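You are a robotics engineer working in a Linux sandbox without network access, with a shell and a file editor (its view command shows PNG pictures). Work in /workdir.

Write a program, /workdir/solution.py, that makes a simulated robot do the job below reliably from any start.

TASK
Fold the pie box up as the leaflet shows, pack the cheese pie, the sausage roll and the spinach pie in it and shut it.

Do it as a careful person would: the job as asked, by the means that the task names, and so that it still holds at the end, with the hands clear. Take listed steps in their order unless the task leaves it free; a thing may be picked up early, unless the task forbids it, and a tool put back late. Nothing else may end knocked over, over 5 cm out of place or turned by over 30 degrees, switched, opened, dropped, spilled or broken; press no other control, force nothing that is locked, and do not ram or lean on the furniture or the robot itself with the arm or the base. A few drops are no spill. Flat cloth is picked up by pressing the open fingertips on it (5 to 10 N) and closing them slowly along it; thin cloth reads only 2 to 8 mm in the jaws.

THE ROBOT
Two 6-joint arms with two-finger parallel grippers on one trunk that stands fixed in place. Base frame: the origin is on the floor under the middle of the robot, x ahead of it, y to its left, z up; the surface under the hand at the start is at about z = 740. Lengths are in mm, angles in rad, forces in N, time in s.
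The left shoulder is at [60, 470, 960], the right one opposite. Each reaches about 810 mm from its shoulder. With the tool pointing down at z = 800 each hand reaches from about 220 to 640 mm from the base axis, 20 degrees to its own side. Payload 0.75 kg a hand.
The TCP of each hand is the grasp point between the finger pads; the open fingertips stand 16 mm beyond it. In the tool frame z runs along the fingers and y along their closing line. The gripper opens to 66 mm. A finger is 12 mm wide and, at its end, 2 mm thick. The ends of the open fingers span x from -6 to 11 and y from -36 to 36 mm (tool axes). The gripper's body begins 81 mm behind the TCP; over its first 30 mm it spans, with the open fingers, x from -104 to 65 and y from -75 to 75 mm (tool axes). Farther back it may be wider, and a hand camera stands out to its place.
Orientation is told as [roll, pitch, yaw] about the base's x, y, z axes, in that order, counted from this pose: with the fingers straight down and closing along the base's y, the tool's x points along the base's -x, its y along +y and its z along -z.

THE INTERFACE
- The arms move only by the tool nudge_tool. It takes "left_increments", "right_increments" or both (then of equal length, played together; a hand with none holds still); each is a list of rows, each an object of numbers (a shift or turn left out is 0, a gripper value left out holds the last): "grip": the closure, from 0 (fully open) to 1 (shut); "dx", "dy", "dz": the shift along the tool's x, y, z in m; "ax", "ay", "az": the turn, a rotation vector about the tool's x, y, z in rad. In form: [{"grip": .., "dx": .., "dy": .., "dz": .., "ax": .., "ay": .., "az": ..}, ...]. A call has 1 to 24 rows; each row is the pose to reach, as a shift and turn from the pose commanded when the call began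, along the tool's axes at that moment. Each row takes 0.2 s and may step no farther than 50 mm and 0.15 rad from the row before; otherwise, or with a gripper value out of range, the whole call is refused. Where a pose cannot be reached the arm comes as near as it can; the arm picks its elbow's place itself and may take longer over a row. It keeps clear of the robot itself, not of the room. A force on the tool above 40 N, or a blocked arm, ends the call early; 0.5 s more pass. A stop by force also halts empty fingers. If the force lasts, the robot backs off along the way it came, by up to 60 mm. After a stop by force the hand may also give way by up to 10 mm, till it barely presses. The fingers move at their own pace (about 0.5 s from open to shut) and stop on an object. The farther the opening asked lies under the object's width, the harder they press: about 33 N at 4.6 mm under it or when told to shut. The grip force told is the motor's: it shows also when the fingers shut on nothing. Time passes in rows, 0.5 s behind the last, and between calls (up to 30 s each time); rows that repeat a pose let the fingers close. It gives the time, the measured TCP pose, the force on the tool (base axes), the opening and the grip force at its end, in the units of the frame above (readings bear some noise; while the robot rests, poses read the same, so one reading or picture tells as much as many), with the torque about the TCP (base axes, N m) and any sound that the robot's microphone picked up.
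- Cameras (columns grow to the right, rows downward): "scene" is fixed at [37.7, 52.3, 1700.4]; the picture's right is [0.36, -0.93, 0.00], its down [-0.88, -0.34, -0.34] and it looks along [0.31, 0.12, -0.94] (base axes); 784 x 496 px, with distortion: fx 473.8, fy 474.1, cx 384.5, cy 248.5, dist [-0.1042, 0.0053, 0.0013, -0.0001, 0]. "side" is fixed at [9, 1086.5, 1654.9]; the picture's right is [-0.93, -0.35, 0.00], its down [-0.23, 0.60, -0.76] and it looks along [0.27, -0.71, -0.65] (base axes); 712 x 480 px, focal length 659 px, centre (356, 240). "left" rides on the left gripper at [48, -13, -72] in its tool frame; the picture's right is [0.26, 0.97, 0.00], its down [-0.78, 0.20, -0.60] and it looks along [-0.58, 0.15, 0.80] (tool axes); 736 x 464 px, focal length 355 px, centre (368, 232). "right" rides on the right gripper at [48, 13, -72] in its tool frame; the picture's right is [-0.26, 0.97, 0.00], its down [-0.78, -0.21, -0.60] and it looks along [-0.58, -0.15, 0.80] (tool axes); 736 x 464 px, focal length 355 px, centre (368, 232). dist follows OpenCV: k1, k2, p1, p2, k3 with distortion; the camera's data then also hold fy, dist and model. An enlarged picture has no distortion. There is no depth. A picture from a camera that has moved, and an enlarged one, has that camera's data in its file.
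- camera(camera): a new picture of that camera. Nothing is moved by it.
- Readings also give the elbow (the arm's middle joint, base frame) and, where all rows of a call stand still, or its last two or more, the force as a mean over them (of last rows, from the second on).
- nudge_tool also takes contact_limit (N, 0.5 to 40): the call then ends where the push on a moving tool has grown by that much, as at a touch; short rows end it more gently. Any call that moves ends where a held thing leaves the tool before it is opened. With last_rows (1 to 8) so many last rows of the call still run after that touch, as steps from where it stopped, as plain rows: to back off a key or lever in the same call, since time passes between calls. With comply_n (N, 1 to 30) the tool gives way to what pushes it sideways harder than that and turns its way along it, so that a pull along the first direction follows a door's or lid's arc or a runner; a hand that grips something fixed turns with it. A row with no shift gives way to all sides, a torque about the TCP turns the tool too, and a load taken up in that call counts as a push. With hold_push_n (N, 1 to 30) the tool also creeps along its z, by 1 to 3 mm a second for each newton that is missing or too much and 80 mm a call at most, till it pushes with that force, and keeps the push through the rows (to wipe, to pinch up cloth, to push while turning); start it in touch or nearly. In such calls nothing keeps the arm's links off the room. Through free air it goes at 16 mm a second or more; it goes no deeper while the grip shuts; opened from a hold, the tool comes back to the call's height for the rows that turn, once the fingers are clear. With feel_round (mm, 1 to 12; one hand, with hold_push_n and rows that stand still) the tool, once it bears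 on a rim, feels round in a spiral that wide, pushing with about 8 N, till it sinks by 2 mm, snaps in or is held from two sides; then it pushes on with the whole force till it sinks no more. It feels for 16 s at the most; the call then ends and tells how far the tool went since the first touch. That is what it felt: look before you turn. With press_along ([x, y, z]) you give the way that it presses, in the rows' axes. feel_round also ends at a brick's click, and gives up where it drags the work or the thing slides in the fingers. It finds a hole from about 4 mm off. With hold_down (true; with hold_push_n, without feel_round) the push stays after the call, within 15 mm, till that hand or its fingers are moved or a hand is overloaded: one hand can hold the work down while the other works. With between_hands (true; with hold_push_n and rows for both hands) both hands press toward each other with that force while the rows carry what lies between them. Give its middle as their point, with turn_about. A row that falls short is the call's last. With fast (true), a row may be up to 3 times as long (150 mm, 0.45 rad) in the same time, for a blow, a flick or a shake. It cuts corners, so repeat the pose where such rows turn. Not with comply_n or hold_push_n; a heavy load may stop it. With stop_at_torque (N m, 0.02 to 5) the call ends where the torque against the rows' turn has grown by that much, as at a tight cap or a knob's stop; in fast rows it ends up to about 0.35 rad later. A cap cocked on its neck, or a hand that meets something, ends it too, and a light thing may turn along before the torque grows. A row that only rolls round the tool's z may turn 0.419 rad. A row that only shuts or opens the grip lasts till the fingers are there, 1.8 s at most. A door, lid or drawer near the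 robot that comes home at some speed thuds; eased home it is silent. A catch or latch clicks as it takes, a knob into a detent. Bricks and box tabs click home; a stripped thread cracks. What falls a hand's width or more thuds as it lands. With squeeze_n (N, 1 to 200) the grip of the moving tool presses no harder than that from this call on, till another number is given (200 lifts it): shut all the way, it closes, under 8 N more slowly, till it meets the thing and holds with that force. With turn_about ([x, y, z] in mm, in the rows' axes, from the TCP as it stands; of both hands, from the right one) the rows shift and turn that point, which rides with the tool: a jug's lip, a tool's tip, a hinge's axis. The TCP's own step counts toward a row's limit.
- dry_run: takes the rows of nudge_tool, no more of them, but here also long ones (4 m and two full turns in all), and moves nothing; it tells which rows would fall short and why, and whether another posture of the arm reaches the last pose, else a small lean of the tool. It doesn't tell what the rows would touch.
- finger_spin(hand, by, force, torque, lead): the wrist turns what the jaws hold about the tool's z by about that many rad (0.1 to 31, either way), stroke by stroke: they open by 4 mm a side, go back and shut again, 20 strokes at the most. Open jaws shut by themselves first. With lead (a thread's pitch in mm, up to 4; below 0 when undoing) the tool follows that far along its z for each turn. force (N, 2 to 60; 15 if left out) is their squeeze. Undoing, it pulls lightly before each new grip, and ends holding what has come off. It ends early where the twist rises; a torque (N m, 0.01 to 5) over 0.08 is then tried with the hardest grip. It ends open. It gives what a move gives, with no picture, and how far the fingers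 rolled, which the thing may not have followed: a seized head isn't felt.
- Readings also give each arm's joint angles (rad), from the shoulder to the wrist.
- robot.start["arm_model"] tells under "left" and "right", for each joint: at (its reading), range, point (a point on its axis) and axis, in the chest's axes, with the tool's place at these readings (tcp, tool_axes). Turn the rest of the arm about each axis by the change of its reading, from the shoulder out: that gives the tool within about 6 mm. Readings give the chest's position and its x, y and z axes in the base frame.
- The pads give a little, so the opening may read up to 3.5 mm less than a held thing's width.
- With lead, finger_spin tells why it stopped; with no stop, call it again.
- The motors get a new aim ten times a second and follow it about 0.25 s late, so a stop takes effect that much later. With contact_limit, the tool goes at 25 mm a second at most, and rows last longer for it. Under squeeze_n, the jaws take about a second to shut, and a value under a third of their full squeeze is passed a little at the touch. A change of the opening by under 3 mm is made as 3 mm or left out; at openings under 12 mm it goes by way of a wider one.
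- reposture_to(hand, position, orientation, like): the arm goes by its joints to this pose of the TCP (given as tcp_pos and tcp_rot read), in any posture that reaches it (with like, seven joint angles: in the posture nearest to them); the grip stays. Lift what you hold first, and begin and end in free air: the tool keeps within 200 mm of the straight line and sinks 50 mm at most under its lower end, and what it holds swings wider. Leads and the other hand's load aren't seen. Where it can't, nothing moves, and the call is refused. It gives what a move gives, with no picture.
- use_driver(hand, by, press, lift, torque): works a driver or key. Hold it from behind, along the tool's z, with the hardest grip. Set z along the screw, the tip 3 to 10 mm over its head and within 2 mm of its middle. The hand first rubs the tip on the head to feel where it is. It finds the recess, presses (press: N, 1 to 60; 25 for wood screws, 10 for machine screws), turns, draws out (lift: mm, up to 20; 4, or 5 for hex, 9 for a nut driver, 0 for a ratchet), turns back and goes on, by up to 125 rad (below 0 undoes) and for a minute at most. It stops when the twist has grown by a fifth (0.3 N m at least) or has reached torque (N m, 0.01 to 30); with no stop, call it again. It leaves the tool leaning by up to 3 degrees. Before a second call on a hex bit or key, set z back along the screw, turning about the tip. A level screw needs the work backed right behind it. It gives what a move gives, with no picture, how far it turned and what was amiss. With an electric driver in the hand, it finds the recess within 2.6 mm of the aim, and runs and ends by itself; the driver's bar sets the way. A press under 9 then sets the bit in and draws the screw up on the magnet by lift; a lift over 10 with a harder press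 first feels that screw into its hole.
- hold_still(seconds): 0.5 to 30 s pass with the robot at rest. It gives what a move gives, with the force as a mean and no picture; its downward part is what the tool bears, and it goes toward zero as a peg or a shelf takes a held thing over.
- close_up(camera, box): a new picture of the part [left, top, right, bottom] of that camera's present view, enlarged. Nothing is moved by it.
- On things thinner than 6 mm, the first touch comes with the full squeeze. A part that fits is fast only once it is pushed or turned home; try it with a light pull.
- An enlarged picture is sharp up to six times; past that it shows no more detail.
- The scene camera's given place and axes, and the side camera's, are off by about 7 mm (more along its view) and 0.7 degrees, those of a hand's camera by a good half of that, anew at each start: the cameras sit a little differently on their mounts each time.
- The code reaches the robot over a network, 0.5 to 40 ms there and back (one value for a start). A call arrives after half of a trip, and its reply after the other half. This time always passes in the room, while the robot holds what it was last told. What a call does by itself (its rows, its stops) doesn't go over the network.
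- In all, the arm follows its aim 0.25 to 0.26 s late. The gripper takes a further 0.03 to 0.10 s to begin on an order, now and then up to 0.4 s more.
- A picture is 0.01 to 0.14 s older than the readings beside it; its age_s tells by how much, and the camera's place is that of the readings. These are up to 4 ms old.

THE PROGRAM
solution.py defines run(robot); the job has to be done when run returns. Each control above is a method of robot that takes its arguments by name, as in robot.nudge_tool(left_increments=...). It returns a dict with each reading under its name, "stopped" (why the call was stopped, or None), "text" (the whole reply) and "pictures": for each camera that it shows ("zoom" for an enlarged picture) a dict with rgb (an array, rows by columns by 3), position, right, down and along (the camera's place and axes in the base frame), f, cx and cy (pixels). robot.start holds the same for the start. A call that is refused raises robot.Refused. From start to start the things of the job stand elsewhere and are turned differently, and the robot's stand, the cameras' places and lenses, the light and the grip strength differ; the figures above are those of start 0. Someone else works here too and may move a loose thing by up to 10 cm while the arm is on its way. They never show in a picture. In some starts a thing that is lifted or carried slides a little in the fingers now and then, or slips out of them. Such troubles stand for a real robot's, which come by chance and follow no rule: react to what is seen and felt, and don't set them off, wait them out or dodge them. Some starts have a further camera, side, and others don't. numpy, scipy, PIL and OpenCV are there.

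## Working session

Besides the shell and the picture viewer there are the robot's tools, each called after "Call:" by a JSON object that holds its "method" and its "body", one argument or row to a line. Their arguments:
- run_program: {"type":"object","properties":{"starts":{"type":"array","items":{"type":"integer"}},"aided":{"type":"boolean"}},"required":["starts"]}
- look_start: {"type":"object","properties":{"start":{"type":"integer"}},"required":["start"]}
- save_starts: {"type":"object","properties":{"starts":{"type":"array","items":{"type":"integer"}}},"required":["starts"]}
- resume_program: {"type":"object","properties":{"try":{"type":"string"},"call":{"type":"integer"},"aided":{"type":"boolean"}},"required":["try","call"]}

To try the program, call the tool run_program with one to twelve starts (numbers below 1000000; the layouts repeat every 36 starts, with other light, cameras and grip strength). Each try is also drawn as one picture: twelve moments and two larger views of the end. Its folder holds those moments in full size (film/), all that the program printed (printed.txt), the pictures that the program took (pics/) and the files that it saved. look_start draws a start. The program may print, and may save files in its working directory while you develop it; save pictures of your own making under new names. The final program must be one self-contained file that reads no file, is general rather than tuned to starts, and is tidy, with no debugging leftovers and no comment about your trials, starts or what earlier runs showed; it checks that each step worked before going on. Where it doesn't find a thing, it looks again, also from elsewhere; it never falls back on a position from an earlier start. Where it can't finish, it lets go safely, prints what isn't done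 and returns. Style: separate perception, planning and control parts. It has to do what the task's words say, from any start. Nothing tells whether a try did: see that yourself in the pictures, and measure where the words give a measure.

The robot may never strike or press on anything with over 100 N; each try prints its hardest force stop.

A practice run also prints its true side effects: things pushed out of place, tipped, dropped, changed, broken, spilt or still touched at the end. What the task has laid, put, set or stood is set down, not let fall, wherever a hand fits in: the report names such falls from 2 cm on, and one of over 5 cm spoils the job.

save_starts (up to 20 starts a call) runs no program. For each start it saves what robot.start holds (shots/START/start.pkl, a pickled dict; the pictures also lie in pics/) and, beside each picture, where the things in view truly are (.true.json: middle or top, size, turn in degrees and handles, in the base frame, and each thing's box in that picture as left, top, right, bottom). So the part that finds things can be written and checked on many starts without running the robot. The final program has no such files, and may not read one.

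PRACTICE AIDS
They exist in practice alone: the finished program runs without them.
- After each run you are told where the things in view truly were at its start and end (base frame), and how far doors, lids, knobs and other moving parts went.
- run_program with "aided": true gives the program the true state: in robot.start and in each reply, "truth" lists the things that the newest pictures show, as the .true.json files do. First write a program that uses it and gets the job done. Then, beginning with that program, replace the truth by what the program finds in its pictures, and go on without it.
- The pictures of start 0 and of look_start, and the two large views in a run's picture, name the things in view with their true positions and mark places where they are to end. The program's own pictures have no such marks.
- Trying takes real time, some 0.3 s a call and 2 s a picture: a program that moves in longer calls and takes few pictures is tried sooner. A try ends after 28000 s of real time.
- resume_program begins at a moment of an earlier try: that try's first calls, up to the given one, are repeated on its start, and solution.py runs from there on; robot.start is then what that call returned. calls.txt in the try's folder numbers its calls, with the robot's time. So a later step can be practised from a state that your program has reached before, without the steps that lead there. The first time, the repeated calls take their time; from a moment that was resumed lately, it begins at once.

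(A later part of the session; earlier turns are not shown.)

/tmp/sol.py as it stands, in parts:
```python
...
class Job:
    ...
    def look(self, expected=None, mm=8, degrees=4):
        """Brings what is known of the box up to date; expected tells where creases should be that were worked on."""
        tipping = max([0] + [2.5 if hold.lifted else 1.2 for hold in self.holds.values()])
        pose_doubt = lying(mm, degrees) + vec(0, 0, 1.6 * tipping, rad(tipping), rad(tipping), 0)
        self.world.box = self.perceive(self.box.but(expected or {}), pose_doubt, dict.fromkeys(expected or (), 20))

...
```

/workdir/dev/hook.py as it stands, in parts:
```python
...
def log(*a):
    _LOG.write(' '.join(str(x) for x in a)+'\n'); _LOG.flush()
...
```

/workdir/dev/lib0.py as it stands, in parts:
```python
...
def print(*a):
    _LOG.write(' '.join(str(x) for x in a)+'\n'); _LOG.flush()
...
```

Call:
{"method": "run_program", "body": {
  "starts": [0,1,5,8],
  "aided": true
}}

```text
start 0: the program ran to its end; ended at 854 s after 519 calls; force stops 0; side effects: none; picture: runs/063_start0/film.png
truly, at the start (base frame, mm): pie box middle [322.0, 276.0, 741.0], turned -76.0 degrees; cheese pie middle [302.0, -76.0, 754.0], turned -78.0 degrees; pie box inside top [326.0, 277.0, 742.0], turned -76.0 degrees; sausage roll middle [388.0, -57.0, 755.0], turned -78.0 degrees; spinach pie middle [474.0, -39.0, 754.0], turned -78.0 degrees; pastry tray middle [388.0, -57.0, 744.0], turned -78.0 degrees; pie box right inner wall middle [369.0, 91.0, 741.0], turned to 0.0 degrees (shut 90.0, open 0.0); pie box left back ear middle [380.0, 409.0, 741.0], turned to 0.0 degrees (shut 90.0, open 0.0); pie box right wall top middle [360.0, 124.0, 741.0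], turned to 0.0 degrees (shut 90.0, open 0.0); pie box back wall middle [410.0, 298.0, 741.0], turned to -0.0 degrees (shut 90.0, open 0.0); pie box left outer wall middle [292.0, 395.0, 741.0], turned to -0.0 degrees (shut 90.0, open 0.0); pie box left lid wing middle [472.0, 424.0, 741.0], turned to 0.0 degrees (shut 90.0, open 0.0); pie box left wall top middle [284.0, 429.0, 741.0], turned to 0.0 degrees (shut 90.0, open 0.0); pie box right outer wall middle [352.0, 157.0, 741.0], turned to -0.0 degrees (shut 90.0, open 0.0); pie box right front ear middle [264.0, 144.0, 741.0], turned to -0.0 degrees (shut 90.0, open 0.0); pie box lid middle [496.0, 320.0, 741.0], turned to -0.0 degrees (shut 90.0, open 0.0)
truly, at the end (base frame, mm): pie box middle [383.0, 151.0, 741.0], turned -85.0 degrees; cheese pie middle [404.0, 203.0, 752.0], turned -175.0 degrees; pie box inside top [387.0, 151.0, 742.0], turned -85.0 degrees; sausage roll middle [389.0, 149.0, 753.0], turned 4.0 degrees; spinach pie middle [413.0, 103.0, 752.0], turned 153.0 degrees; dehumidifier fan middle [480.0, -540.0, 910.0], turned to -0.0 degrees (shut 0.0, open 360.0); dehumidifier switch middle [352.0, -720.0, 915.0], turned to -0.0 degrees (shut 0.0, open 56.0); pie box left wall top middle [376.0, 239.0, 805.0], turned to 88.6 degrees (shut 90.0, open 0.0); pie box left outer wall middle [376.0, 242.0, 773.0], turned to 89.6 degrees (shut 90.0, open 0.0); pie box left front ear middle [343.0, 237.0, 772.0], turned to 89.5 degrees (shut 90.0, open 0.0); pie box left lid wing middle [376.0, 233.0, 779.0], turned to 90.3 degrees (shut 90.0, open 0.0); pie box left inner wall middle [376.0, 237.0, 774.0], turned to 90.8 degrees (shut 90.0, open 0.0); pie box left back ear middle [408.0, 242.0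, 771.0], turned to 89.5 degrees (shut 90.0, open 0.0); pie box lid middle [383.0, 151.0, 803.0], turned to 91.5 degrees (shut 90.0, open 0.0); pie box front wall middle [324.0, 146.0, 773.0], turned to 89.3 degrees (shut 90.0, open 0.0); pie box tuck flap middle [326.0, 146.0, 772.0], turned to 88.1 degrees (shut 90.0, open 0.0)
truly, parts that move: pie box right inner wall turns from 90 (shut) to 0 (open) degrees: 0 at the start, -0.2 to 102.2 on the way, 93.6 at the end; pie box left back ear turns from 90 (shut) to 0 (open) degrees: 0 at the start, -31.2 to 151.5 on the way, 89.5 at the end; pie box right wall top turns from 90 (shut) to 0 (open) degrees: 0 at the start, -0.1 to 89.9 on the way, 85.7 at the end; pie box back wall turns from 90 (shut) to 0 (open) degrees: -0 at the start, -0 to 147.7 on the way, 90.6 at the end; pie box left outer wall turns from 90 (shut) to 0 (open) degrees: -0 at the start, -0.1 to 90.4 on the way, 89.6 at the end; pie box left lid wing turns from 90 (shut) to 0 (open) degrees: 0 at the start, 0 to 152.7 on the way, 90.3 at the end; pie box left wall top turns from 90 (shut) to 0 (open) degrees: 0 at the start, -0.2 to 103.5 on the way, 88.6 at the end; pie box right outer wall turns from 90 (shut) to 0 (open) degrees: -0 at the start, -2.8 to 90.4 on the way, 89.6 at the end
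The box is folded, packed and shut.

start 1: the program ran to its end; ended at 526 s after 313 calls; force stops 0; side effects: none; picture: runs/063_start1/film.png
truly, at the start (base frame, mm): pie box middle [371.0, 172.0, 741.0], turned -96.0 degrees; cheese pie middle [526.0, -306.0, 754.0], turned 54.0 degrees; pie box inside top [375.0, 171.0, 742.0], turned -96.0 degrees; sausage roll middle [455.0, -255.0, 755.0], turned 54.0 degrees; spinach pie middle [383.0, -203.0, 754.0], turned 54.0 degrees; pastry tray middle [455.0, -255.0, 744.0], turned 54.0 degrees; pie box front wall middle [281.0, 181.0, 741.0], turned to 0.0 degrees (shut 90.0, open 0.0); pie box right front ear middle [271.0, 67.0, 741.0], turned to -0.0 degrees (shut 90.0, open 0.0); pie box right outer wall middle [359.0, 49.0, 741.0], turned to -0.0 degrees (shut 90.0, open 0.0); pie box right wall top middle [356.0, 15.0, 741.0], turned to 0.0 degrees (shut 90.0, open 0.0); pie box back wall middle [461.0, 163.0, 741.0], turned to -0.0 degrees (shut 90.0, open 0.0); pie box right back ear middle [448.0, 49.0, 741.0], turned to 0.0 degrees (shut 90.0, open 0.0); pie box right inner wall middle [352.0, -18.0, 741.0], turned to 0.0 degrees (shut 90.0, open 0.0); pie box left front ear middle [294.0, 294.0, 741.0], turned to -0.0 degrees (shut 90.0, open 0.0); pie box left outer wall middle [383.0, 294.0, 741.0], turned to -0.0 degrees (shut 90.0, open 0.0); pie box left back ear middle [471.0, 277.0, 741.0], turned to 0.0 degrees (shut 90.0, open 0.0)
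truly, at the end (base frame, mm): pie box middle [390.0, 152.0, 741.0], turned -86.0 degrees; cheese pie middle [526.0, -306.0, 754.0], turned 54.0 degrees; pie box inside top [394.0, 152.0, 742.0], turned -86.0 degrees; sausage roll middle [455.0, -255.0, 755.0], turned 54.0 degrees; spinach pie middle [383.0, -203.0, 754.0], turned 54.0 degrees; pie box left lid wing middle [449.0, 262.0, 864.0], turned to 0.0 degrees (shut 90.0, open 0.0); pie box left inner wall middle [377.0, 342.0, 742.0], turned to 0.9 degrees (shut 90.0, open 0.0); pie box left front ear middle [322.0, 262.0, 771.0], turned to 0.1 degrees (shut 90.0, open 0.0); pie box left wall top middle [380.0, 309.0, 741.0], turned to 0.9 degrees (shut 90.0, open 0.0); dehumidifier fan middle [530.0, -690.0, 910.0], turned to -0.0 degrees (shut 0.0, open 360.0); pie box tuck flap middle [462.0, 156.0, 948.0], turned to -0.0 degrees (shut 90.0, open 0.0); pie box left back ear middle [441.0, 270.0, 771.0], turned to 4.0 degrees (shut 90.0, open 0.0); pie box left outer wall middle [382.0, 274.0, 741.0], turned to -0.0 degrees (shut 90.0, open 0.0); pie box lid middle [456.0, 156.0, 862.0], turned to -0.5 degrees (shut 90.0, open 0.0); pastry tray middle [455.0, -255.0, 744.0], turned 54.0 degrees; pie box front wall middle [329.0, 148.0, 773.0], turned to 85.5 degrees (shut 90.0, open 0.0)
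truly, parts that move: pie box front wall turns from 90 (shut) to 0 (open) degrees: 0 at the start, 0 to 143.5 on the way, 85.5 at the end; pie box right front ear turns from 90 (shut) to 0 (open) degrees: -0 at the start, -6.4 to 143.4 on the way, 84.8 at the end; pie box right outer wall turns from 90 (shut) to 0 (open) degrees: -0 at the start, -2.9 to 90.9 on the way, 49.5 at the end; pie box right wall top turns from 90 (shut) to 0 (open) degrees: 0 at the start, -0.1 to 101.7 on the way, 54 at the end; pie box back wall turns from 90 (shut) to 0 (open) degrees: -0 at the start, -0 to 147.4 on the way, 86.6 at the end; pie box right back ear turns from 90 (shut) to 0 (open) degrees: 0 at the start, -20.3 to 143.4 on the way, 84.9 at the end; pie box right inner wall turns from 90 (shut) to 0 (open) degrees: 0 at the start, 0 to 88.1 on the way, 47.3 at the end; pie box left front ear turns from 90 (shut) to 0 (open) degrees: -0 at the start, -27 to 53.6 on the way, 0.1 at the end
Could not roll and lock the right side: stopped in row 2 (right hand): the held thing left the tool; the commanded pose is now the measured one
Could not roll and lock the right side: the tabs did not click home
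Not done: roll and lock the right side; fold the left back ear in; fold the left front ear in; raise the left side; roll and lock the left side; pack the cheese pie; pack the spinach pie; pack the sausage roll; fold the lid's left wing; fold the tuck flap; fold the lid's right wing; shut the lid

start 5: the program ran to its end; ended at 441 s after 255 calls; force stops 0; side effects: pie box right side is still touched; pie box right inner is still touched; pie box front is still touched; picture: runs/063_start5/film.png
truly, at the start (base frame, mm): pie box middle [319.0, 163.0, 741.0], turned -57.0 degrees; cheese pie middle [290.0, -148.0, 754.0], turned -124.0 degrees; pie box inside top [322.0, 165.0, 742.0], turned -57.0 degrees; sausage roll middle [363.0, -197.0, 755.0], turned -124.0 degrees; spinach pie middle [436.0, -247.0, 754.0], turned -124.0 degrees; pastry tray middle [363.0, -197.0, 744.0], turned -124.0 degrees; pie box front wall middle [243.0, 114.0, 741.0], turned to 0.0 degrees (shut 90.0, open 0.0); pie box right front ear middle [307.0, 19.0, 741.0], turned to -0.0 degrees (shut 90.0, open 0.0); pie box right outer wall middle [386.0, 60.0, 741.0], turned to -0.0 degrees (shut 90.0, open 0.0); pie box left front ear middle [182.0, 211.0, 741.0], turned to -0.0 degrees (shut 90.0, open 0.0); pie box left outer wall middle [252.0, 266.0, 741.0], turned to -0.0 degrees (shut 90.0, open 0.0); pie box back wall middle [395.0, 212.0, 741.0], turned to -0.0 degrees (shut 90.0, open 0.0); pie box right wall top middle [405.0, 31.0, 741.0], turned to 0.0 degrees (shut 90.0, open 0.0); pie box right inner wall middle [423.0, 3.0, 741.0], turned to 0.0 degrees (shut 90.0, open 0.0); pie box left wall top middle [233.0, 295.0, 741.0], turned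 to 0.0 degrees (shut 90.0, open 0.0); pie box right back ear middle [456.0, 116.0, 741.0], turned to 0.0 degrees (shut 90.0, open 0.0)
truly, at the end (base frame, mm): pie box middle [419.0, -471.0, 992.0], turned 139.0 degrees; cheese pie middle [290.0, -148.0, 754.0], turned -124.0 degrees; pie box inside top [417.0, -473.0, 988.0], turned 139.0 degrees; sausage roll middle [363.0, -197.0, 755.0], turned -124.0 degrees; spinach pie middle [436.0, -247.0, 754.0], turned -124.0 degrees; pie box right inner wall middle [339.0, -447.0, 1015.0], turned to 123.6 degrees (shut 90.0, open 0.0); pie box right outer wall middle [333.0, -435.0, 1015.0], turned to 90.0 degrees (shut 90.0, open 0.0); pie box right front ear middle [346.0, -430.0, 1049.0], turned to 89.6 degrees (shut 90.0, open 0.0); pie box right wall top middle [314.0, -461.0, 1027.0], turned to 38.4 degrees (shut 90.0, open 0.0); pie box right back ear middle [321.0, -445.0, 981.0], turned to 89.6 degrees (shut 90.0, open 0.0); pie box front wall middle [422.0, -482.0, 1061.0], turned to 81.5 degrees (shut 90.0, open 0.0); pie box back wall middle [380.0, -507.0, 945.0], turned to 81.7 degrees (shut 90.0, open 0.0); pie box right lid wing middle [244.0, -505.0, 977.0], turned to 0.1 degrees (shut 90.0, open 0.0); pie box lid middle [324.0, -574.0, 964.0], turned to -1.0 degrees (shut 90.0, open 0.0); pie box left front ear middle [507.0, -556.0, 1046.0], turned to 0.4 degrees (shut 90.0, open 0.0); pie box tuck flap middle [270.0, -638.0, 981.0], turned to -0.0 degrees (shut 90.0, open 0.0)
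truly, parts that move: pie box front wall turns from 90 (shut) to 0 (open) degrees: 0 at the start, 0 to 143.6 on the way, 81.5 at the end; pie box right front ear turns from 90 (shut) to 0 (open) degrees: -0 at the start, -6.4 to 147.3 on the way, 89.6 at the end; pie box right outer wall turns from 90 (shut) to 0 (open) degrees: -0 at the start, -6.9 to 90.4 on the way, 90 at the end; pie box left front ear turns from 90 (shut) to 0 (open) degrees: -0 at the start, -27.7 to 66 on the way, 0.4 at the end; pie box left outer wall turns from 90 (shut) to 0 (open) degrees: -0 at the start, -0 to 2.8 on the way, 0.3 at the end; pie box back wall turns from 90 (shut) to 0 (open) degrees: -0 at the start, -0 to 147.4 on the way, 81.7 at the end; pie box right wall top turns from 90 (shut) to 0 (open) degrees: 0 at the start, -0.2 to 69.7 on the way, 38.4 at the end; pie box right inner wall turns from 90 (shut) to 0 (open) degrees: 0 at the start, 0 to 123.6 on the way, 123.6 at the end
Could not roll and lock the right side: the tabs did not click home
While looking again: the box is not where it should be
Could not roll and lock the right side: the box is not where it should be
While looking again: the box is not where it should be
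Not done: roll and lock the right side; fold the left back ear in; fold the left front ear in; raise the left side; roll and lock the left side; pack the cheese pie; pack the spinach pie; pack the sausage roll; fold the lid's left wing; fold the tuck flap; fold the lid's right wing; shut the lid

start 8: the program ran to its end; ended at 468 s after 275 calls; force stops 0; side effects: pie box right side is still touched; pie box right inner is still touched; picture: runs/063_start8/film.png
truly, at the start (base frame, mm): pie box middle [362.0, 20.0, 741.0], turned -126.0 degrees; cheese pie middle [600.0, -329.0, 754.0], turned 78.0 degrees; pie box inside top [365.0, 18.0, 742.0], turned -126.0 degrees; sausage roll middle [514.0, -311.0, 755.0], turned 78.0 degrees; spinach pie middle [428.0, -293.0, 754.0], turned 78.0 degrees; pie box front wall middle [288.0, 72.0, 741.0], turned to 0.0 degrees (shut 90.0, open 0.0); pie box back wall middle [436.0, -33.0, 741.0], turned to -0.0 degrees (shut 90.0, open 0.0); pie box left outer wall middle [433.0, 120.0, 741.0], turned to -0.0 degrees (shut 90.0, open 0.0); pie box right outer wall middle [290.0, -80.0, 741.0], turned to -0.0 degrees (shut 90.0, open 0.0); pie box left front ear middle [356.0, 165.0, 741.0], turned to -0.0 degrees (shut 90.0, open 0.0); pie box right front ear middle [223.0, -22.0, 741.0], turned to -0.0 degrees (shut 90.0, open 0.0); pie box left back ear middle [501.0, 61.0, 741.0], turned to 0.0 degrees (shut 90.0, open 0.0); pie box right back ear middle [368.0, -125.0, 741.0], turned to 0.0 degrees (shut 90.0, open 0.0); pie box left wall top middle [453.0, 148.0, 741.0], turned to 0.0 degrees (shut 90.0, open 0.0); pie box right wall top middle [270.0, -108.0, 741.0], turned to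 0.0 degrees (shut 90.0, open 0.0); pie box left inner wall middle [473.0, 175.0, 741.0], turned to 0.0 degrees (shut 90.0, open 0.0)
truly, at the end (base frame, mm): pie box middle [388.0, -502.0, 983.0], turned 128.0 degrees; cheese pie middle [600.0, -329.0, 754.0], turned 78.0 degrees; pie box inside top [385.0, -504.0, 980.0], turned 128.0 degrees; sausage roll middle [514.0, -311.0, 755.0], turned 78.0 degrees; spinach pie middle [428.0, -293.0, 754.0], turned 78.0 degrees; pie box right outer wall middle [317.0, -448.0, 1019.0], turned to 89.7 degrees (shut 90.0, open 0.0); pie box right inner wall middle [321.0, -459.0, 1020.0], turned to 117.6 degrees (shut 90.0, open 0.0); pie box right front ear middle [339.0, -439.0, 1046.0], turned to 89.5 degrees (shut 90.0, open 0.0); pie box right wall top middle [300.0, -468.0, 1041.0], turned to 50.2 degrees (shut 90.0, open 0.0); pie box right back ear middle [295.0, -463.0, 993.0], turned to 89.5 degrees (shut 90.0, open 0.0); pie box front wall middle [410.0, -499.0, 1049.0], turned to 82.9 degrees (shut 90.0, open 0.0); pie box back wall middle [334.0, -539.0, 958.0], turned to 82.9 degrees (shut 90.0, open 0.0); pie box right lid wing middle [216.0, -508.0, 1027.0], turned to 0.2 degrees (shut 90.0, open 0.0); pie box lid middle [282.0, -591.0, 1009.0], turned to -0.4 degrees (shut 90.0, open 0.0); pie box left front ear middle [480.0, -587.0, 1030.0], turned to -1.3 degrees (shut 90.0, open 0.0); pie box left outer wall middle [469.0, -583.0, 952.0], turned to -33.9 degrees (shut 90.0, open 0.0)
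truly, parts that move: pie box front wall turns from 90 (shut) to 0 (open) degrees: 0 at the start, 0 to 144.3 on the way, 82.9 at the end; pie box back wall turns from 90 (shut) to 0 (open) degrees: -0 at the start, -0 to 147.4 on the way, 82.9 at the end; pie box left outer wall turns from 90 (shut) to 0 (open) degrees: -0 at the start, -33.9 to 2.3 on the way, -33.9 at the end; pie box right outer wall turns from 90 (shut) to 0 (open) degrees: -0 at the start, -5.4 to 90.4 on the way, 89.7 at the end; pie box left front ear turns from 90 (shut) to 0 (open) degrees: -0 at the start, -27.9 to 57.6 on the way, -1.3 at the end; pie box right front ear turns from 90 (shut) to 0 (open) degrees: -0 at the start, -7.2 to 145.7 on the way, 89.5 at the end; pie box left back ear turns from 90 (shut) to 0 (open) degrees: 0 at the start, -29.2 to 53 on the way, 1.1 at the end; pie box right back ear turns from 90 (shut) to 0 (open) degrees: 0 at the start, -20.2 to 134.4 on the way, 89.5 at the end
Could not roll and lock the right side: the tabs did not click home
While looking again: the box is not where it should be
Could not roll and lock the right side: the box is not where it should be
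While looking again: the box is not where it should be
Not done: roll and lock the right side; fold the left back ear in; fold the left front ear in; raise the left side; roll and lock the left side; pack the cheese pie; pack the spinach pie; pack the sausage roll; fold the lid's left wing; fold the tuck flap; fold the lid's right wing; shut the lid
```

```bash
cd /workdir && cp solution.py /tmp/sol63.py && Q=1 W=170 ./lg 63:0 && for s in 0 1 5 8; do echo S$s; V=1 W=210 ./lg 63:$s '/^== set the back\|^== roll and lock the right/,/^== fold the left back\|^!!/p' | grep -v "^runs"; done
```

```text
runs/063_start0
== find the things  #0 t0 cpu1 box(322,276,-76)  
== raise the back wall  #31 t64 cpu5 box(322,276,-76)  
  look #105 v1  0.5s d[1 -4 0] r[0 -0 -0] RBE-7 
== raise the front wall  #105 t184 cpu12 box(400,275,-117) BW=87 
  look #173 v2  0.8s d[0 -3 -3] r[1 -1 0] FW-10 
== fold the right back ear in  #183 t295 cpu20 box(409,270,-114) FW=84 BW=79 RBE=-8 
== fold the right front ear in  #205 t331 cpu23 box(391,160,-101) z37 tilt15 FW=89 BW=67 LT=6 LI=5 RBE=85 
== raise the right side  #217 t352 cpu24 box(390,159,-101) z37 tilt15 FW=89 BW=67 LT=6 LI=5 RFE=85 RBE=85 
== set the back wall upright  #235 t382 cpu26 box(378,143,-91) z26 tilt10 FW=88 BW=67 LT=4 LI=4 RFE=85 RBE=85 RO=47 
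== roll and lock the right side  #256 t411 cpu29 box(380,148,-83) FW=84 BW=87 RFE=85 RBE=85 RO=41 
== fold the left back ear in  #280 t450 cpu31 box(385,149,-83) FW=90 BW=87 
== fold the left front ear in  #302 t487 cpu33 box(386,150,-83) FW=90 BW=88 LBE=90 
== raise the left side  #314 t508 cpu34 box(386,150,-83) FW=90 BW=88 LFE=86 LBE=90 
== roll and lock the left side  #333 t542 cpu37 box(399,145,-85) z20 tilt11 FW=90 BW=88 LFE=87 LBE=90 LO=45 
  look #337 v2  0.4s d[-3 -4 -1] r[-0 0 -0] RBE-4 
== pack the cheese pie  #353 t569 cpu38 box(416,147,-73) FW=90 BW=88 
  look #360 v2  0.4s d[-2 -4 -1] r[-0 0 0] RFE-4 RBE-4 
  look #366 v2  0.4s d[-3 -0 2] r[0 0 -0] RFE-5 RBE-5 
  look #370 v1  0.3s d[-4 1 2] r[0 0 0] RFE-5 RBE-5 
  spot #373 cheese pie scene [-4 1] hand [-4 0] 0
  look #381 v2  0.4s d[-4 2 2] r[0 0 0] RFE-5 RBE-5 
  look #388 v1  0.2s d[-4 1 2] r[0 0 -0] RFE-6 RBE-5 
== pack the spinach pie  #388 t626 cpu45 box(340,111,-3) FW=89 BW=89 RT=86 ch[-48 26 12]/-90/0
  spot #391 spinach pie scene [-6 2] hand [-6 0] 78
  look #399 v2  0.4s d[-4 1 2] r[0 0 -0] RFE-6 RBE-6 
  look #406 v1  0.2s d[-4 1 2] r[0 0 0] RFE-7 RBE-6 
== pack the sausage roll  #406 t652 cpu46 box(343,111,-3) FW=89 BW=89 RT=86 ch[-50 24 12]/-90/0 sp[50 25 12]/58/0
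  spot #409 sausage roll scene [-6 -0] hand [-5 2] 2
  look #418 v2  0.3s d[-4 2 2] r[0 0 0] RFE-7 RBE-6 
  look #425 v1  0.2s d[-4 1 2] r[0 0 0] RFE-6 RBE-6 
== fold the lid's left wing  #425 t684 cpu48 box(343,111,-3) FW=89 BW=89 RT=86 ch[-50 24 12]/-90/0 sa[3 5 13]/-90/0 sp[50 25 12]/58/0
  look #428 v2  0.3s d[-4 0 2] r[0 0 0] RFE-6 RBE-6 
  look #434 v2  0.5s d[-1 -5 1] r[-1 0 0] RBE-4 
  look #439 v1  0.3s d[-2 -5 1] r[-1 0 0] RBE-5 
  look #442 v2  0.4s d[-2 -5 1] r[-1 0 0] LBE-4 RFE-4 
  look #458 v3  1.0s d[-2 -5 1] r[-0 0 -0] LFE-5 LBE-4 
== fold the tuck flap  #458 t743 cpu54 box(389,150,-86) FW=89 BW=89 LW=90 RT=86 ch[-50 25 12]/-90/0 sa[2 5 13]/-90/0 sp[49 25 12]/58/0
  look #472 v3  1.1s d[-2 -4 -0] r[-0 0 -0] RFE-5 
== fold the lid's right wing  #472 t764 cpu55 box(386,152,-85) FW=90 BW=90 TK=66 LW=90 RT=86 ch[-50 25 12]/-90/0 sa[2 5 13]/-90/0 sp[49 25 12]/58/0
  look #477 v3  0.8s d[0 -5 -0] r[-0 -0 -1] LT-4 
  look #495 v3  1.1s d[-0 -5 -0] r[-0 -0 -0] LFE-4 LT-5 
== shut the lid  #495 t800 cpu58 box(387,152,-85) FW=90 BW=90 TK=67 LW=90 RT=86 RW=92 ch[-49 25 12]/-90/0 sa[2 5 13]/-90/0 sp[50 25 12]/58/0
  look #501 v2  0.5s d[-1 -5 -0] r[-0 -0 -1] LFE-5 LT-4 RFE-5 
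  look #519 v1  0.8s d[-2 -5 -0] r[-0 -0 -1] LBE-4 LT-4 RFE-6 
END t854 cpu60 box(383,151,-85) FW=89 BW=91 LID=92 TK=88 LW=90 RT=86 RW=92 ch[-50 25 12]/-90/0 sa[3 6 13]/89/0 sp[50 26 12]/58/0
S0
S1
S5
S8sed: -e expression #1, char 79: extra characters after command
sed: -e expression #1, char 79: extra characters after command
sed: -e expression #1, char 79: extra characters after command
sed: -e expression #1, char 79: extra characters after command
```

```bash
cd /workdir && sed -i 's/| sed -n "${2:-1,\\$}p"/| sed -n "${2:-1,\\$}p"/' lg && cat > st <<'E'
#!/usr/bin/env python3
"""st RUN[:START] 'step regex' [first N attempts] : the trace of the steps that match"""
import sys,glob,re
r,_,s=sys.argv[1].partition(':'); N=int(sys.argv[3]) if len(sys.argv)>3 else 9
for d in sorted(x for k in (s.split(',') if s else ['*']) for x in glob.glob('/workdir/runs/%03d_start%s'%(int(r),k))):
    print(d.split('/')[-1]); on=False; n=0; last={}
    for l in open(d+'/log.txt'):
        l=l.rstrip()
        if l.startswith('=='): on=bool(re.search(sys.argv[2],l.split('#')[0])); n+=on; on=on and n<=N; last={}
        if not on or re.match(r'  look.*\] ?$',l): continue
        cur=dict(re.findall(r'(\w+)=(-?\d+)',l))
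        if l.startswith('    #'):
            l=re.sub(r'(\w+)=(-?\d+) ?',lambda m:'' if last.get(m[1])==m[2] else m[0],l)+''.join(' %s~0'%k for k in last if k not in cur); l=re.sub(r' t\d+','',l,1)[3:]
        if cur or l.startswith('=='): last=cur
        print(l[:200])
E
chmod +x st; ./st 63 'roll and lock the right' 1
```

```text
063_start0
== roll and lock the right side  #256 t411 cpu29 box(380,148,-83) FW=84 BW=87 RFE=85 RBE=85 RO=41
 #262 l[-37 -67 42] w1 F[-3 -2 2] box(380,148,-83) BW=86 
 #263 l[-38 -62 42] w1 F[-2 -3 1] box(380,147,-83) FW=90 RFE=87 
 #264 r[220 -32 123] w50 F[2 -4 1] box(381,147,-83) 
 #265 r[218 -31 63] w50 F[-2 1 2] box(381,146,-83) 
 #266 r[186 -24 70] w50 F[5 -3 2] box(383,149,-83) BW=84 RFE=88 RBE=84 RO=50 RT=7 RI=7
 #267 r[146 -31 72] w50 F[4 -4 1] box(383,148,-83) BW=83 RFE=89 RBE=87 RO=73 RT~0 RI~0
 #268 r[115 -22 79] w56 F[2 -2 1] box(383,148,-83) RFE=90 RBE=89 RO=89
 #269 r[79 -14 83] w56 F[6 -4 2] box(383,148,-83) RBE=90 RO=90 RT=37 RI=12
 #270 r[68 -13 62] w56 F[6 -4 1] box(383,148,-83) RT=72 RI=13
 #271 r[70 -9 40] w45 F[6 -3 2] box(384,149,-83) BW=84 RT=86 RI=35
 #272 r[81 -9 26] w21 F[5 -4 1] box(385,150,-82) RT=90 RI=70
 #273 r[88 -6 26] w5 F[8 -4 2] box(385,150,-83) RT=78 RI=102
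 #274 r[87 -8 26] w6 F[5 -3 2] box(386,150,-82) 
 #275 r[87 -8 19] w6 F[-1 2 9] box(385,149,-83) BW=86 RT=88 RI=92  heard: click, click
 #276 r[87 -9 18] w22 F[-2 2 -3] box(385,149,-83) BW=87 RT=87 
063_start1
== roll and lock the right side  #228 t389 cpu26 box(370,145,-85) FW=85 BW=86 LBE=4 RFE=85 RBE=85 RO=35
 #234 l[-37 -56 42] w1 F[-3 -1 1] box(371,145,-85) FW=86 BW=85 
 #235 l[-35 -54 43] w1 F[-2 -3 2] box(369,143,-86) FW=90 BW=84 RFE=86 
 #236 r[231 -14 76] w50 F[2 -4 1] box(370,142,-85) 
 #237 r[220 -15 65] w50 F[4 -3 2] box(370,143,-86) 
 #238 r[184 -18 68] w50 F[4 -3 2] box(373,146,-85) RFE=85 RO=12 RT=25 RI=46
 #239 r[145 -20 74] w50 F[4 -4 1] box(373,145,-85) RO=22 RT=24 RI=69
 #240 r[114 -15 78] w56 F[4 -4 1] box(373,145,-85) RFE=87 RO=45 RT=11 RI=39
 #241 r[76 -7 84] w56 F[5 -4 2] box(373,146,-85) BW=83 RFE=89 RBE=88 RO=81 RI=33
 #242 r[63 -4 80] w57 F[8 -8 13] box(374,147,-84) RFE=90 RBE=91 RO=90 RT=16 RI=28
 #243 r[65 0 76] w44 F[13 -9 23] box(377,150,-83) RFE=110 RBE=94 RO=91 RT=23 RI=14
 #244 r[78 1 73] w24 F[1 -2 3] box(381,155,-81) RFE=90 RBE=90 RO=90 RT=12 RI=8 stopped in row 2 (right hand): the held thing left the tool; the commanded pose is now the
!! roll and lock the right side: stopped in row 2 (right hand): the held thing left the tool; the commanded pose is now the measured one send<perform<lock_side
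 #245 l[-30 -56 42] w28 F[-1 -1 -0] box(382,161,-82) FW=86 RFE=89 RBE=88 RO=84 
 #246 l[-4 -64 108] w28 F[2 3 -2] box(381,207,-85) RFE=85 RBE=85 RO=53 RT=11 
 #249 l[-250 -29 278] w28 F[0 -0 -2] box(381,207,-85) RI=9
 #250 r[127 9 108] w27 F[9 -6 -0] box(383,207,-84) FW=85 RO=56 RI=11
 #251 r[130 -10 152] w27 F[-9 6 0] box(382,208,-84) RO=47 RI=12
  look #255 v1  1.2s d[-1 5 0] r[-0 0 -0] RO+5 RI-6
063_start5
== roll and lock the right side  #212 t369 cpu26 box(382,144,-84) FW=85 BW=86 RFE=86 RBE=81 RO=36
 #218 l[-37 -65 41] w1 F[-3 -3 2] box(381,144,-84) 
 #219 l[-37 -62 42] w1 F[-2 -3 2] box(380,143,-84) FW=90 BW=85 RBE=80 
 #220 r[220 -27 64] w50 F[5 -4 3] box(380,144,-84) 
 #221 r[183 -35 66] w50 F[3 -6 1] box(383,147,-83) BW=82 RFE=88 RBE=81 RO=50 RT=8 RI=9
 #222 r[148 -32 72] w50 F[5 -4 2] box(383,146,-83) BW=80 RBE=84 RO=67 RI=8
 #223 r[117 -22 80] w56 F[5 -4 2] box(383,146,-84) RFE=89 RBE=88 RO=85 
 #224 r[79 -15 82] w56 F[6 -3 2] box(383,146,-83) RFE=90 RBE=91 RO=90 RT=32 RI=20
 #225 r[70 -12 62] w56 F[7 -4 2] box(383,146,-84) RBE=94 RT=64 RI=23
 #226 r[72 -9 39] w46 F[7 -4 2] box(383,146,-83) BW=81 RT=69 RI=54
 #227 r[82 -5 25] w23 F[6 -4 2] box(384,146,-83) BW=82 RBE=89 RO=89 RT=62 RI=97
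 #228 r[88 -6 25] w5 F[9 -5 1] box(384,146,-83) RBE=90 RO=90 RT=66 RI=114
 #230 r[88 -7 16] w6 F[-1 2 8] box(383,144,-84) BW=83 RT=68 RI=112
 #231 r[89 -8 9] w6 F[1 -1 10] box(382,143,-84) RT=69 RI=111
 #232 r[89 -7 3] w7 F[-3 2 12] box(380,141,-85) RT=70 
 #233 r[89 -7 1] w6 F[-10 6 17] box(380,141,-85) FW=89 RI=110
 #234 r[86 -8 8] w22 F[5 -2 -1] box(381,142,-85) FW=90 RT=62 RI=108
!! roll and lock the right side: the tabs did not click home lock_side
 #235 l[-41 -62 42] w28 F[0 -1 0] box(381,138,-84) FW=87 RBE=89 RO=89 RT=60 RI=106
 #240 r[79 -8 12] w26 F[1 -0 -2] box(381,137,-83) RT=58 RI=103
 #241 r[79 -7 11] w26 F[-9 5 1] box(362,133,-84) z32 tilt12 FW=83 RFE=89 RT=57 
 #242 r[83 -5 19] w26 F[-3 -4 -0] box(479,-346,165) z245 tilt38 RT=54 RI=105
 #243 r[89 2 40] w27 F[-0 -6 -3] box(421,-470,139) z252 tilt68 FW=82 BW=82 RFE=90 RBE=90 RO=90 RT=41 RI=122
  look #245 v2  2.0s d[400 118 -518] r[39 -77 121] FW+8 BW+6 RBE-7 RT+50 RI-33 LOST
063_start8
== roll and lock the right side  #231 t394 cpu27 box(380,145,-82) FW=86 BW=86 RFE=86 RBE=82 RO=42
 #237 l[-35 -63 42] w1 F[-1 -2 2] box(381,145,-81) BW=84 RBE=81 
 #238 l[-35 -60 43] w1 F[-2 -2 2] box(380,144,-82) FW=90 RFE=87 RBE=80 
 #239 r[236 -27 76] w50 F[2 -4 1] box(381,144,-81) 
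 #241 r[184 -32 65] w50 F[4 -4 1] box(383,146,-81) BW=81 RFE=88 RBE=82 RO=57
 #242 r[149 -30 71] w50 F[4 -4 0] box(383,146,-81) BW=79 RFE=89 RBE=85 RO=72
 #243 r[117 -23 78] w56 F[3 -2 1] box(383,146,-81) RFE=90 RBE=89 RO=88
 #244 r[82 -13 82] w56 F[6 -3 1] box(384,147,-80) RBE=92 RO=90 RT=40 RI=12
 #245 r[71 -10 62] w56 F[4 -3 2] box(384,147,-81) BW=80 RBE=96 RT=68 RI=20
 #246 r[74 -8 40] w45 F[6 -4 2] box(384,147,-81) RBE=93 RT=64 RI=63
 #247 r[83 -7 26] w23 F[5 -4 3] box(385,148,-80) BW=81 RBE=90 RT=58 RI=102
 #248 r[88 -7 26] w5 F[7 -5 2] box(385,148,-80) BW=82 RT=62 RI=118
 #251 r[88 -8 15] w6 F[-2 2 13] box(384,146,-81) BW=83 RT=63 RI=117
 #252 r[89 -8 5] w7 F[-6 5 13] box(382,143,-82) RT=67 RI=113
 #253 r[89 -8 5] w6 F[-9 7 18] box(381,143,-82) 
 #254 r[88 -8 8] w22 F[2 -1 -2] box(382,143,-82) RT=60 
!! roll and lock the right side: the tabs did not click home lock_side
 #255 l[-43 -59 42] w28 F[0 1 1] box(382,137,-81) FW=88 RBE=89 RO=89 RT=56 RI=109
 #257 l[-71 -61 104] w28 F[-1 -1 -0] box(382,138,-81) 
 #260 r[80 -8 14] w24 F[-8 5 -4] box(383,140,-81) RT=54 RI=108
 #261 r[80 -9 16] w24 F[-7 5 -1] box(365,132,-83) z29 tilt10 FW=84 RFE=89 RT=53 
 #262 r[84 -4 21] w25 F[-3 -3 0] box(479,-348,165) z243 tilt38 FW=83 RT=50 RI=110
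 #263 r[85 -0 24] w25 F[-1 -4 -1] box(390,-500,129) z242 tilt48 LO=-33 RFE=90 RBE=90 RO=90 RI=118
  look #265 v2  2.2s d[461 -30 -511] r[29 -58 142] FW+7 LO+31 RBE-5 RT+40 RI-28 LOST/workdir/./st:13: DeprecationWarning: 'count' is passed as positional argument
  l=re.sub(r'(\w+)=(-?\d+) ?',lambda m:'' if last.get(m[1])==m[2] else m[0],l)+''.join(' %s~0'%k for k in last if k not in cur); l=re.sub(r' t\d+','',l,1)[3:]
```

```bash
cd /workdir && sed -i "s/l=re.sub(r' t\\\\d+','',l,1)\[3:\]/l=re.sub(r' t\\\\d+','',l,count=1)[3:]/" st && ./st 63:5,8 'right back ear|set the back' 2 | cut -c1-120; ./st 63:0 'left back ear' | cut -c1-120 | tail -9
```

```text
063_start5
== fold the right back ear in  #139 t250 cpu17 box(416,208,-115) FW=85 BW=81 RBE=-8
 #144 l[-31 -67 48] w1 F[-0 0 2] box(416,208,-115) FW=86 
 #145 l[-32 -62 48] w1 F[-1 -4 0] box(416,208,-115) FW=91 
 #146 l[-32 -63 48] w1 F[-2 4 -2] box(393,160,-102) z33 tilt13 FW=90 LT=7 LI=4 
  look #148 v2  0.6s d[1 -6 5] r[-2 -0 0] LT-4
 #149 r[186 85 44] w30 F[4 -3 -1] box(392,160,-102) z33 tilt14 
 #150 r[144 82 22] w30 F[6 -2 -1] box(392,161,-102) z33 tilt13 LT=6 RBE=-6
 #151 r[143 62 26] w30 F[-6 4 1] box(391,161,-102) z33 tilt13 BW=89 RBE=7
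 #152 r[137 42 24] w30 F[-5 3 -1] box(391,161,-102) z35 tilt13 FW=92 BW=97 RBE=24
 #153 r[120 26 26] w30 F[7 0 0] box(391,161,-102) z33 tilt13 FW=91 BW=96 RBE=57 RO=-7
 #154 r[92 18 30] w30 F[6 -1 -0] box(391,162,-101) z32 tilt13 FW=90 BW=90 RBE=106 RO~0
 #155 r[69 31 28] w30 F[8 -3 -0] box(391,162,-101) z32 tilt13 BW=69 RBE=134
 #156 box(391,162,-101) z32 tilt13 FW=89 BW=67 RBE=135
 #157 r[92 4 57] w30 F[-7 2 -0] box(391,162,-101) z32 tilt13 RBE=80
 #158 r[126 -19 92] w0 F[-7 2 0] box(391,162,-101) z32 tilt13 LT=5 
  look #161 v3  1.3s d[2 -5 4] r[-2 0 -0] FW+4 RI-4
== set the back wall upright  #191 t338 cpu24 box(377,139,-91) z23 tilt9 FW=88 BW=67 LT=4 RFE=87 RBE=80 RO=47
 #193 l[-34 -60 49] w1 F[-8 -4 17] box(379,145,-82) FW=91 BW=68 RFE=88 RO=46 LT~0
 #196 l[-35 -62 49] w28 F[0 -2 1] box(380,144,-82) FW=86 RFE=86 
 #205 l[93 29 42] w1 F[-5 -3 2] box(381,145,-83) RBE=82 
 #207 l[89 15 28] w1 F[4 2 -0] box(383,145,-84) z2 tilt3 FW=85 BW=91 RBE=87 RO=36
 #208 l[90 15 28] w1 F[5 2 -0] box(383,145,-84) z2 tilt2 
 #209 l[89 15 32] w26 F[1 1 -0] box(382,144,-84) BW=86 RBE=81 
063_start8
== fold the right back ear in  #158 t277 cpu18 box(409,204,-116) FW=86 BW=81 RBE=-8
 #164 l[-34 -57 48] w1 F[-0 -5 1] box(409,205,-115) FW=92 
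 #165 l[-34 -58 48] w1 F[0 4 -0] box(389,160,-102) z34 tilt13 FW=90 BW=80 LT=7 LI=4 
  look #167 v2  0.5s d[2 -4 14] r[-3 -0 -0] FW+5 LT-6
 #168 r[187 87 50] w30 F[4 -2 0] box(389,160,-101) z34 tilt14 
 #169 r[144 84 27] w30 F[5 -2 -0] box(388,160,-101) z34 tilt14 
 #170 r[144 64 30] w30 F[-5 3 -1] box(388,160,-101) z34 tilt14 BW=87 RBE=6
 #171 r[139 43 32] w30 F[-5 4 -1] box(388,160,-102) z35 tilt14 FW=91 BW=96 RBE=21
 #172 r[123 28 36] w30 F[7 -1 0] box(388,161,-101) z34 tilt14 FW=90 RBE=54 RO=-5
 #173 r[93 22 37] w30 F[6 -1 -0] box(388,161,-101) z34 tilt14 BW=89 RBE=107 RO~0
 #174 r[69 31 35] w30 F[8 -2 -0] box(388,161,-101) z34 tilt13 BW=68 RBE=134
 #175 box(388,161,-101) z34 tilt13 BW=67 
 #176 r[94 6 63] w30 F[-7 3 1] box(388,161,-101) z34 tilt13 BW=66 LT=6 RBE=80
 #177 r[127 -19 99] w0 F[-7 2 0] box(388,161,-101) z34 tilt14 RBE=79
  look #180 v3  1.7s d[2 -3 5] r[-1 1 -1] FW+6
== set the back wall upright  #210 t364 cpu24 box(378,141,-90) z25 tilt9 FW=89 BW=66 LT=4 RFE=86 RBE=79 RO=47
 #211 r[625 -57 147] w66 F[-1 2 1] box(378,141,-90) z25 tilt9 FW=88 
 #212 l[-35 -58 48] w2 F[-6 -2 15] box(379,147,-81) FW=91 RFE=88 RO=45 LT~0
 #215 l[-36 -58 48] w28 F[-1 1 -0] box(380,146,-81) FW=86 RFE=86 
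 #224 l[96 34 41] w1 F[-3 -2 2] box(380,147,-81) RBE=81 
 #226 l[91 18 30] w1 F[5 2 0] box(380,146,-82) BW=91 RBE=88 RO=42
 #227 l[90 19 31] w1 F[4 2 0] box(380,145,-82) 
 #228 l[90 19 31] w26 F[1 -1 -0] box(380,145,-82) BW=86 RBE=82 
 #288 r[88 1 31] w5 F[5 -3 1] box(385,150,-83) 
 #292 l[-141 60 22] w31 F[-0 3 -3] box(385,150,-83) LBE=14
 #293 l[-136 35 23] w31 F[0 2 -2] box(385,150,-83) LBE=40
 #294 l[-117 16 22] w31 F[-1 3 -4] box(385,150,-83) LBE=72
 #295 l[-87 8 21] w31 F[-1 -3 2] box(385,150,-83) LBE=106
 #296 l[-64 25 21] w31 F[-2 -3 1] box(385,150,-83) BW=88 LBE=151
 #297 box(386,150,-83) LBE=152
 #298 l[-88 -3 49] w31 F[1 3 -3] box(386,150,-83) LBE=91
 #299 l[-125 -21 84] w0 F[1 -0 -2] box(386,150,-83) LBE=90
```

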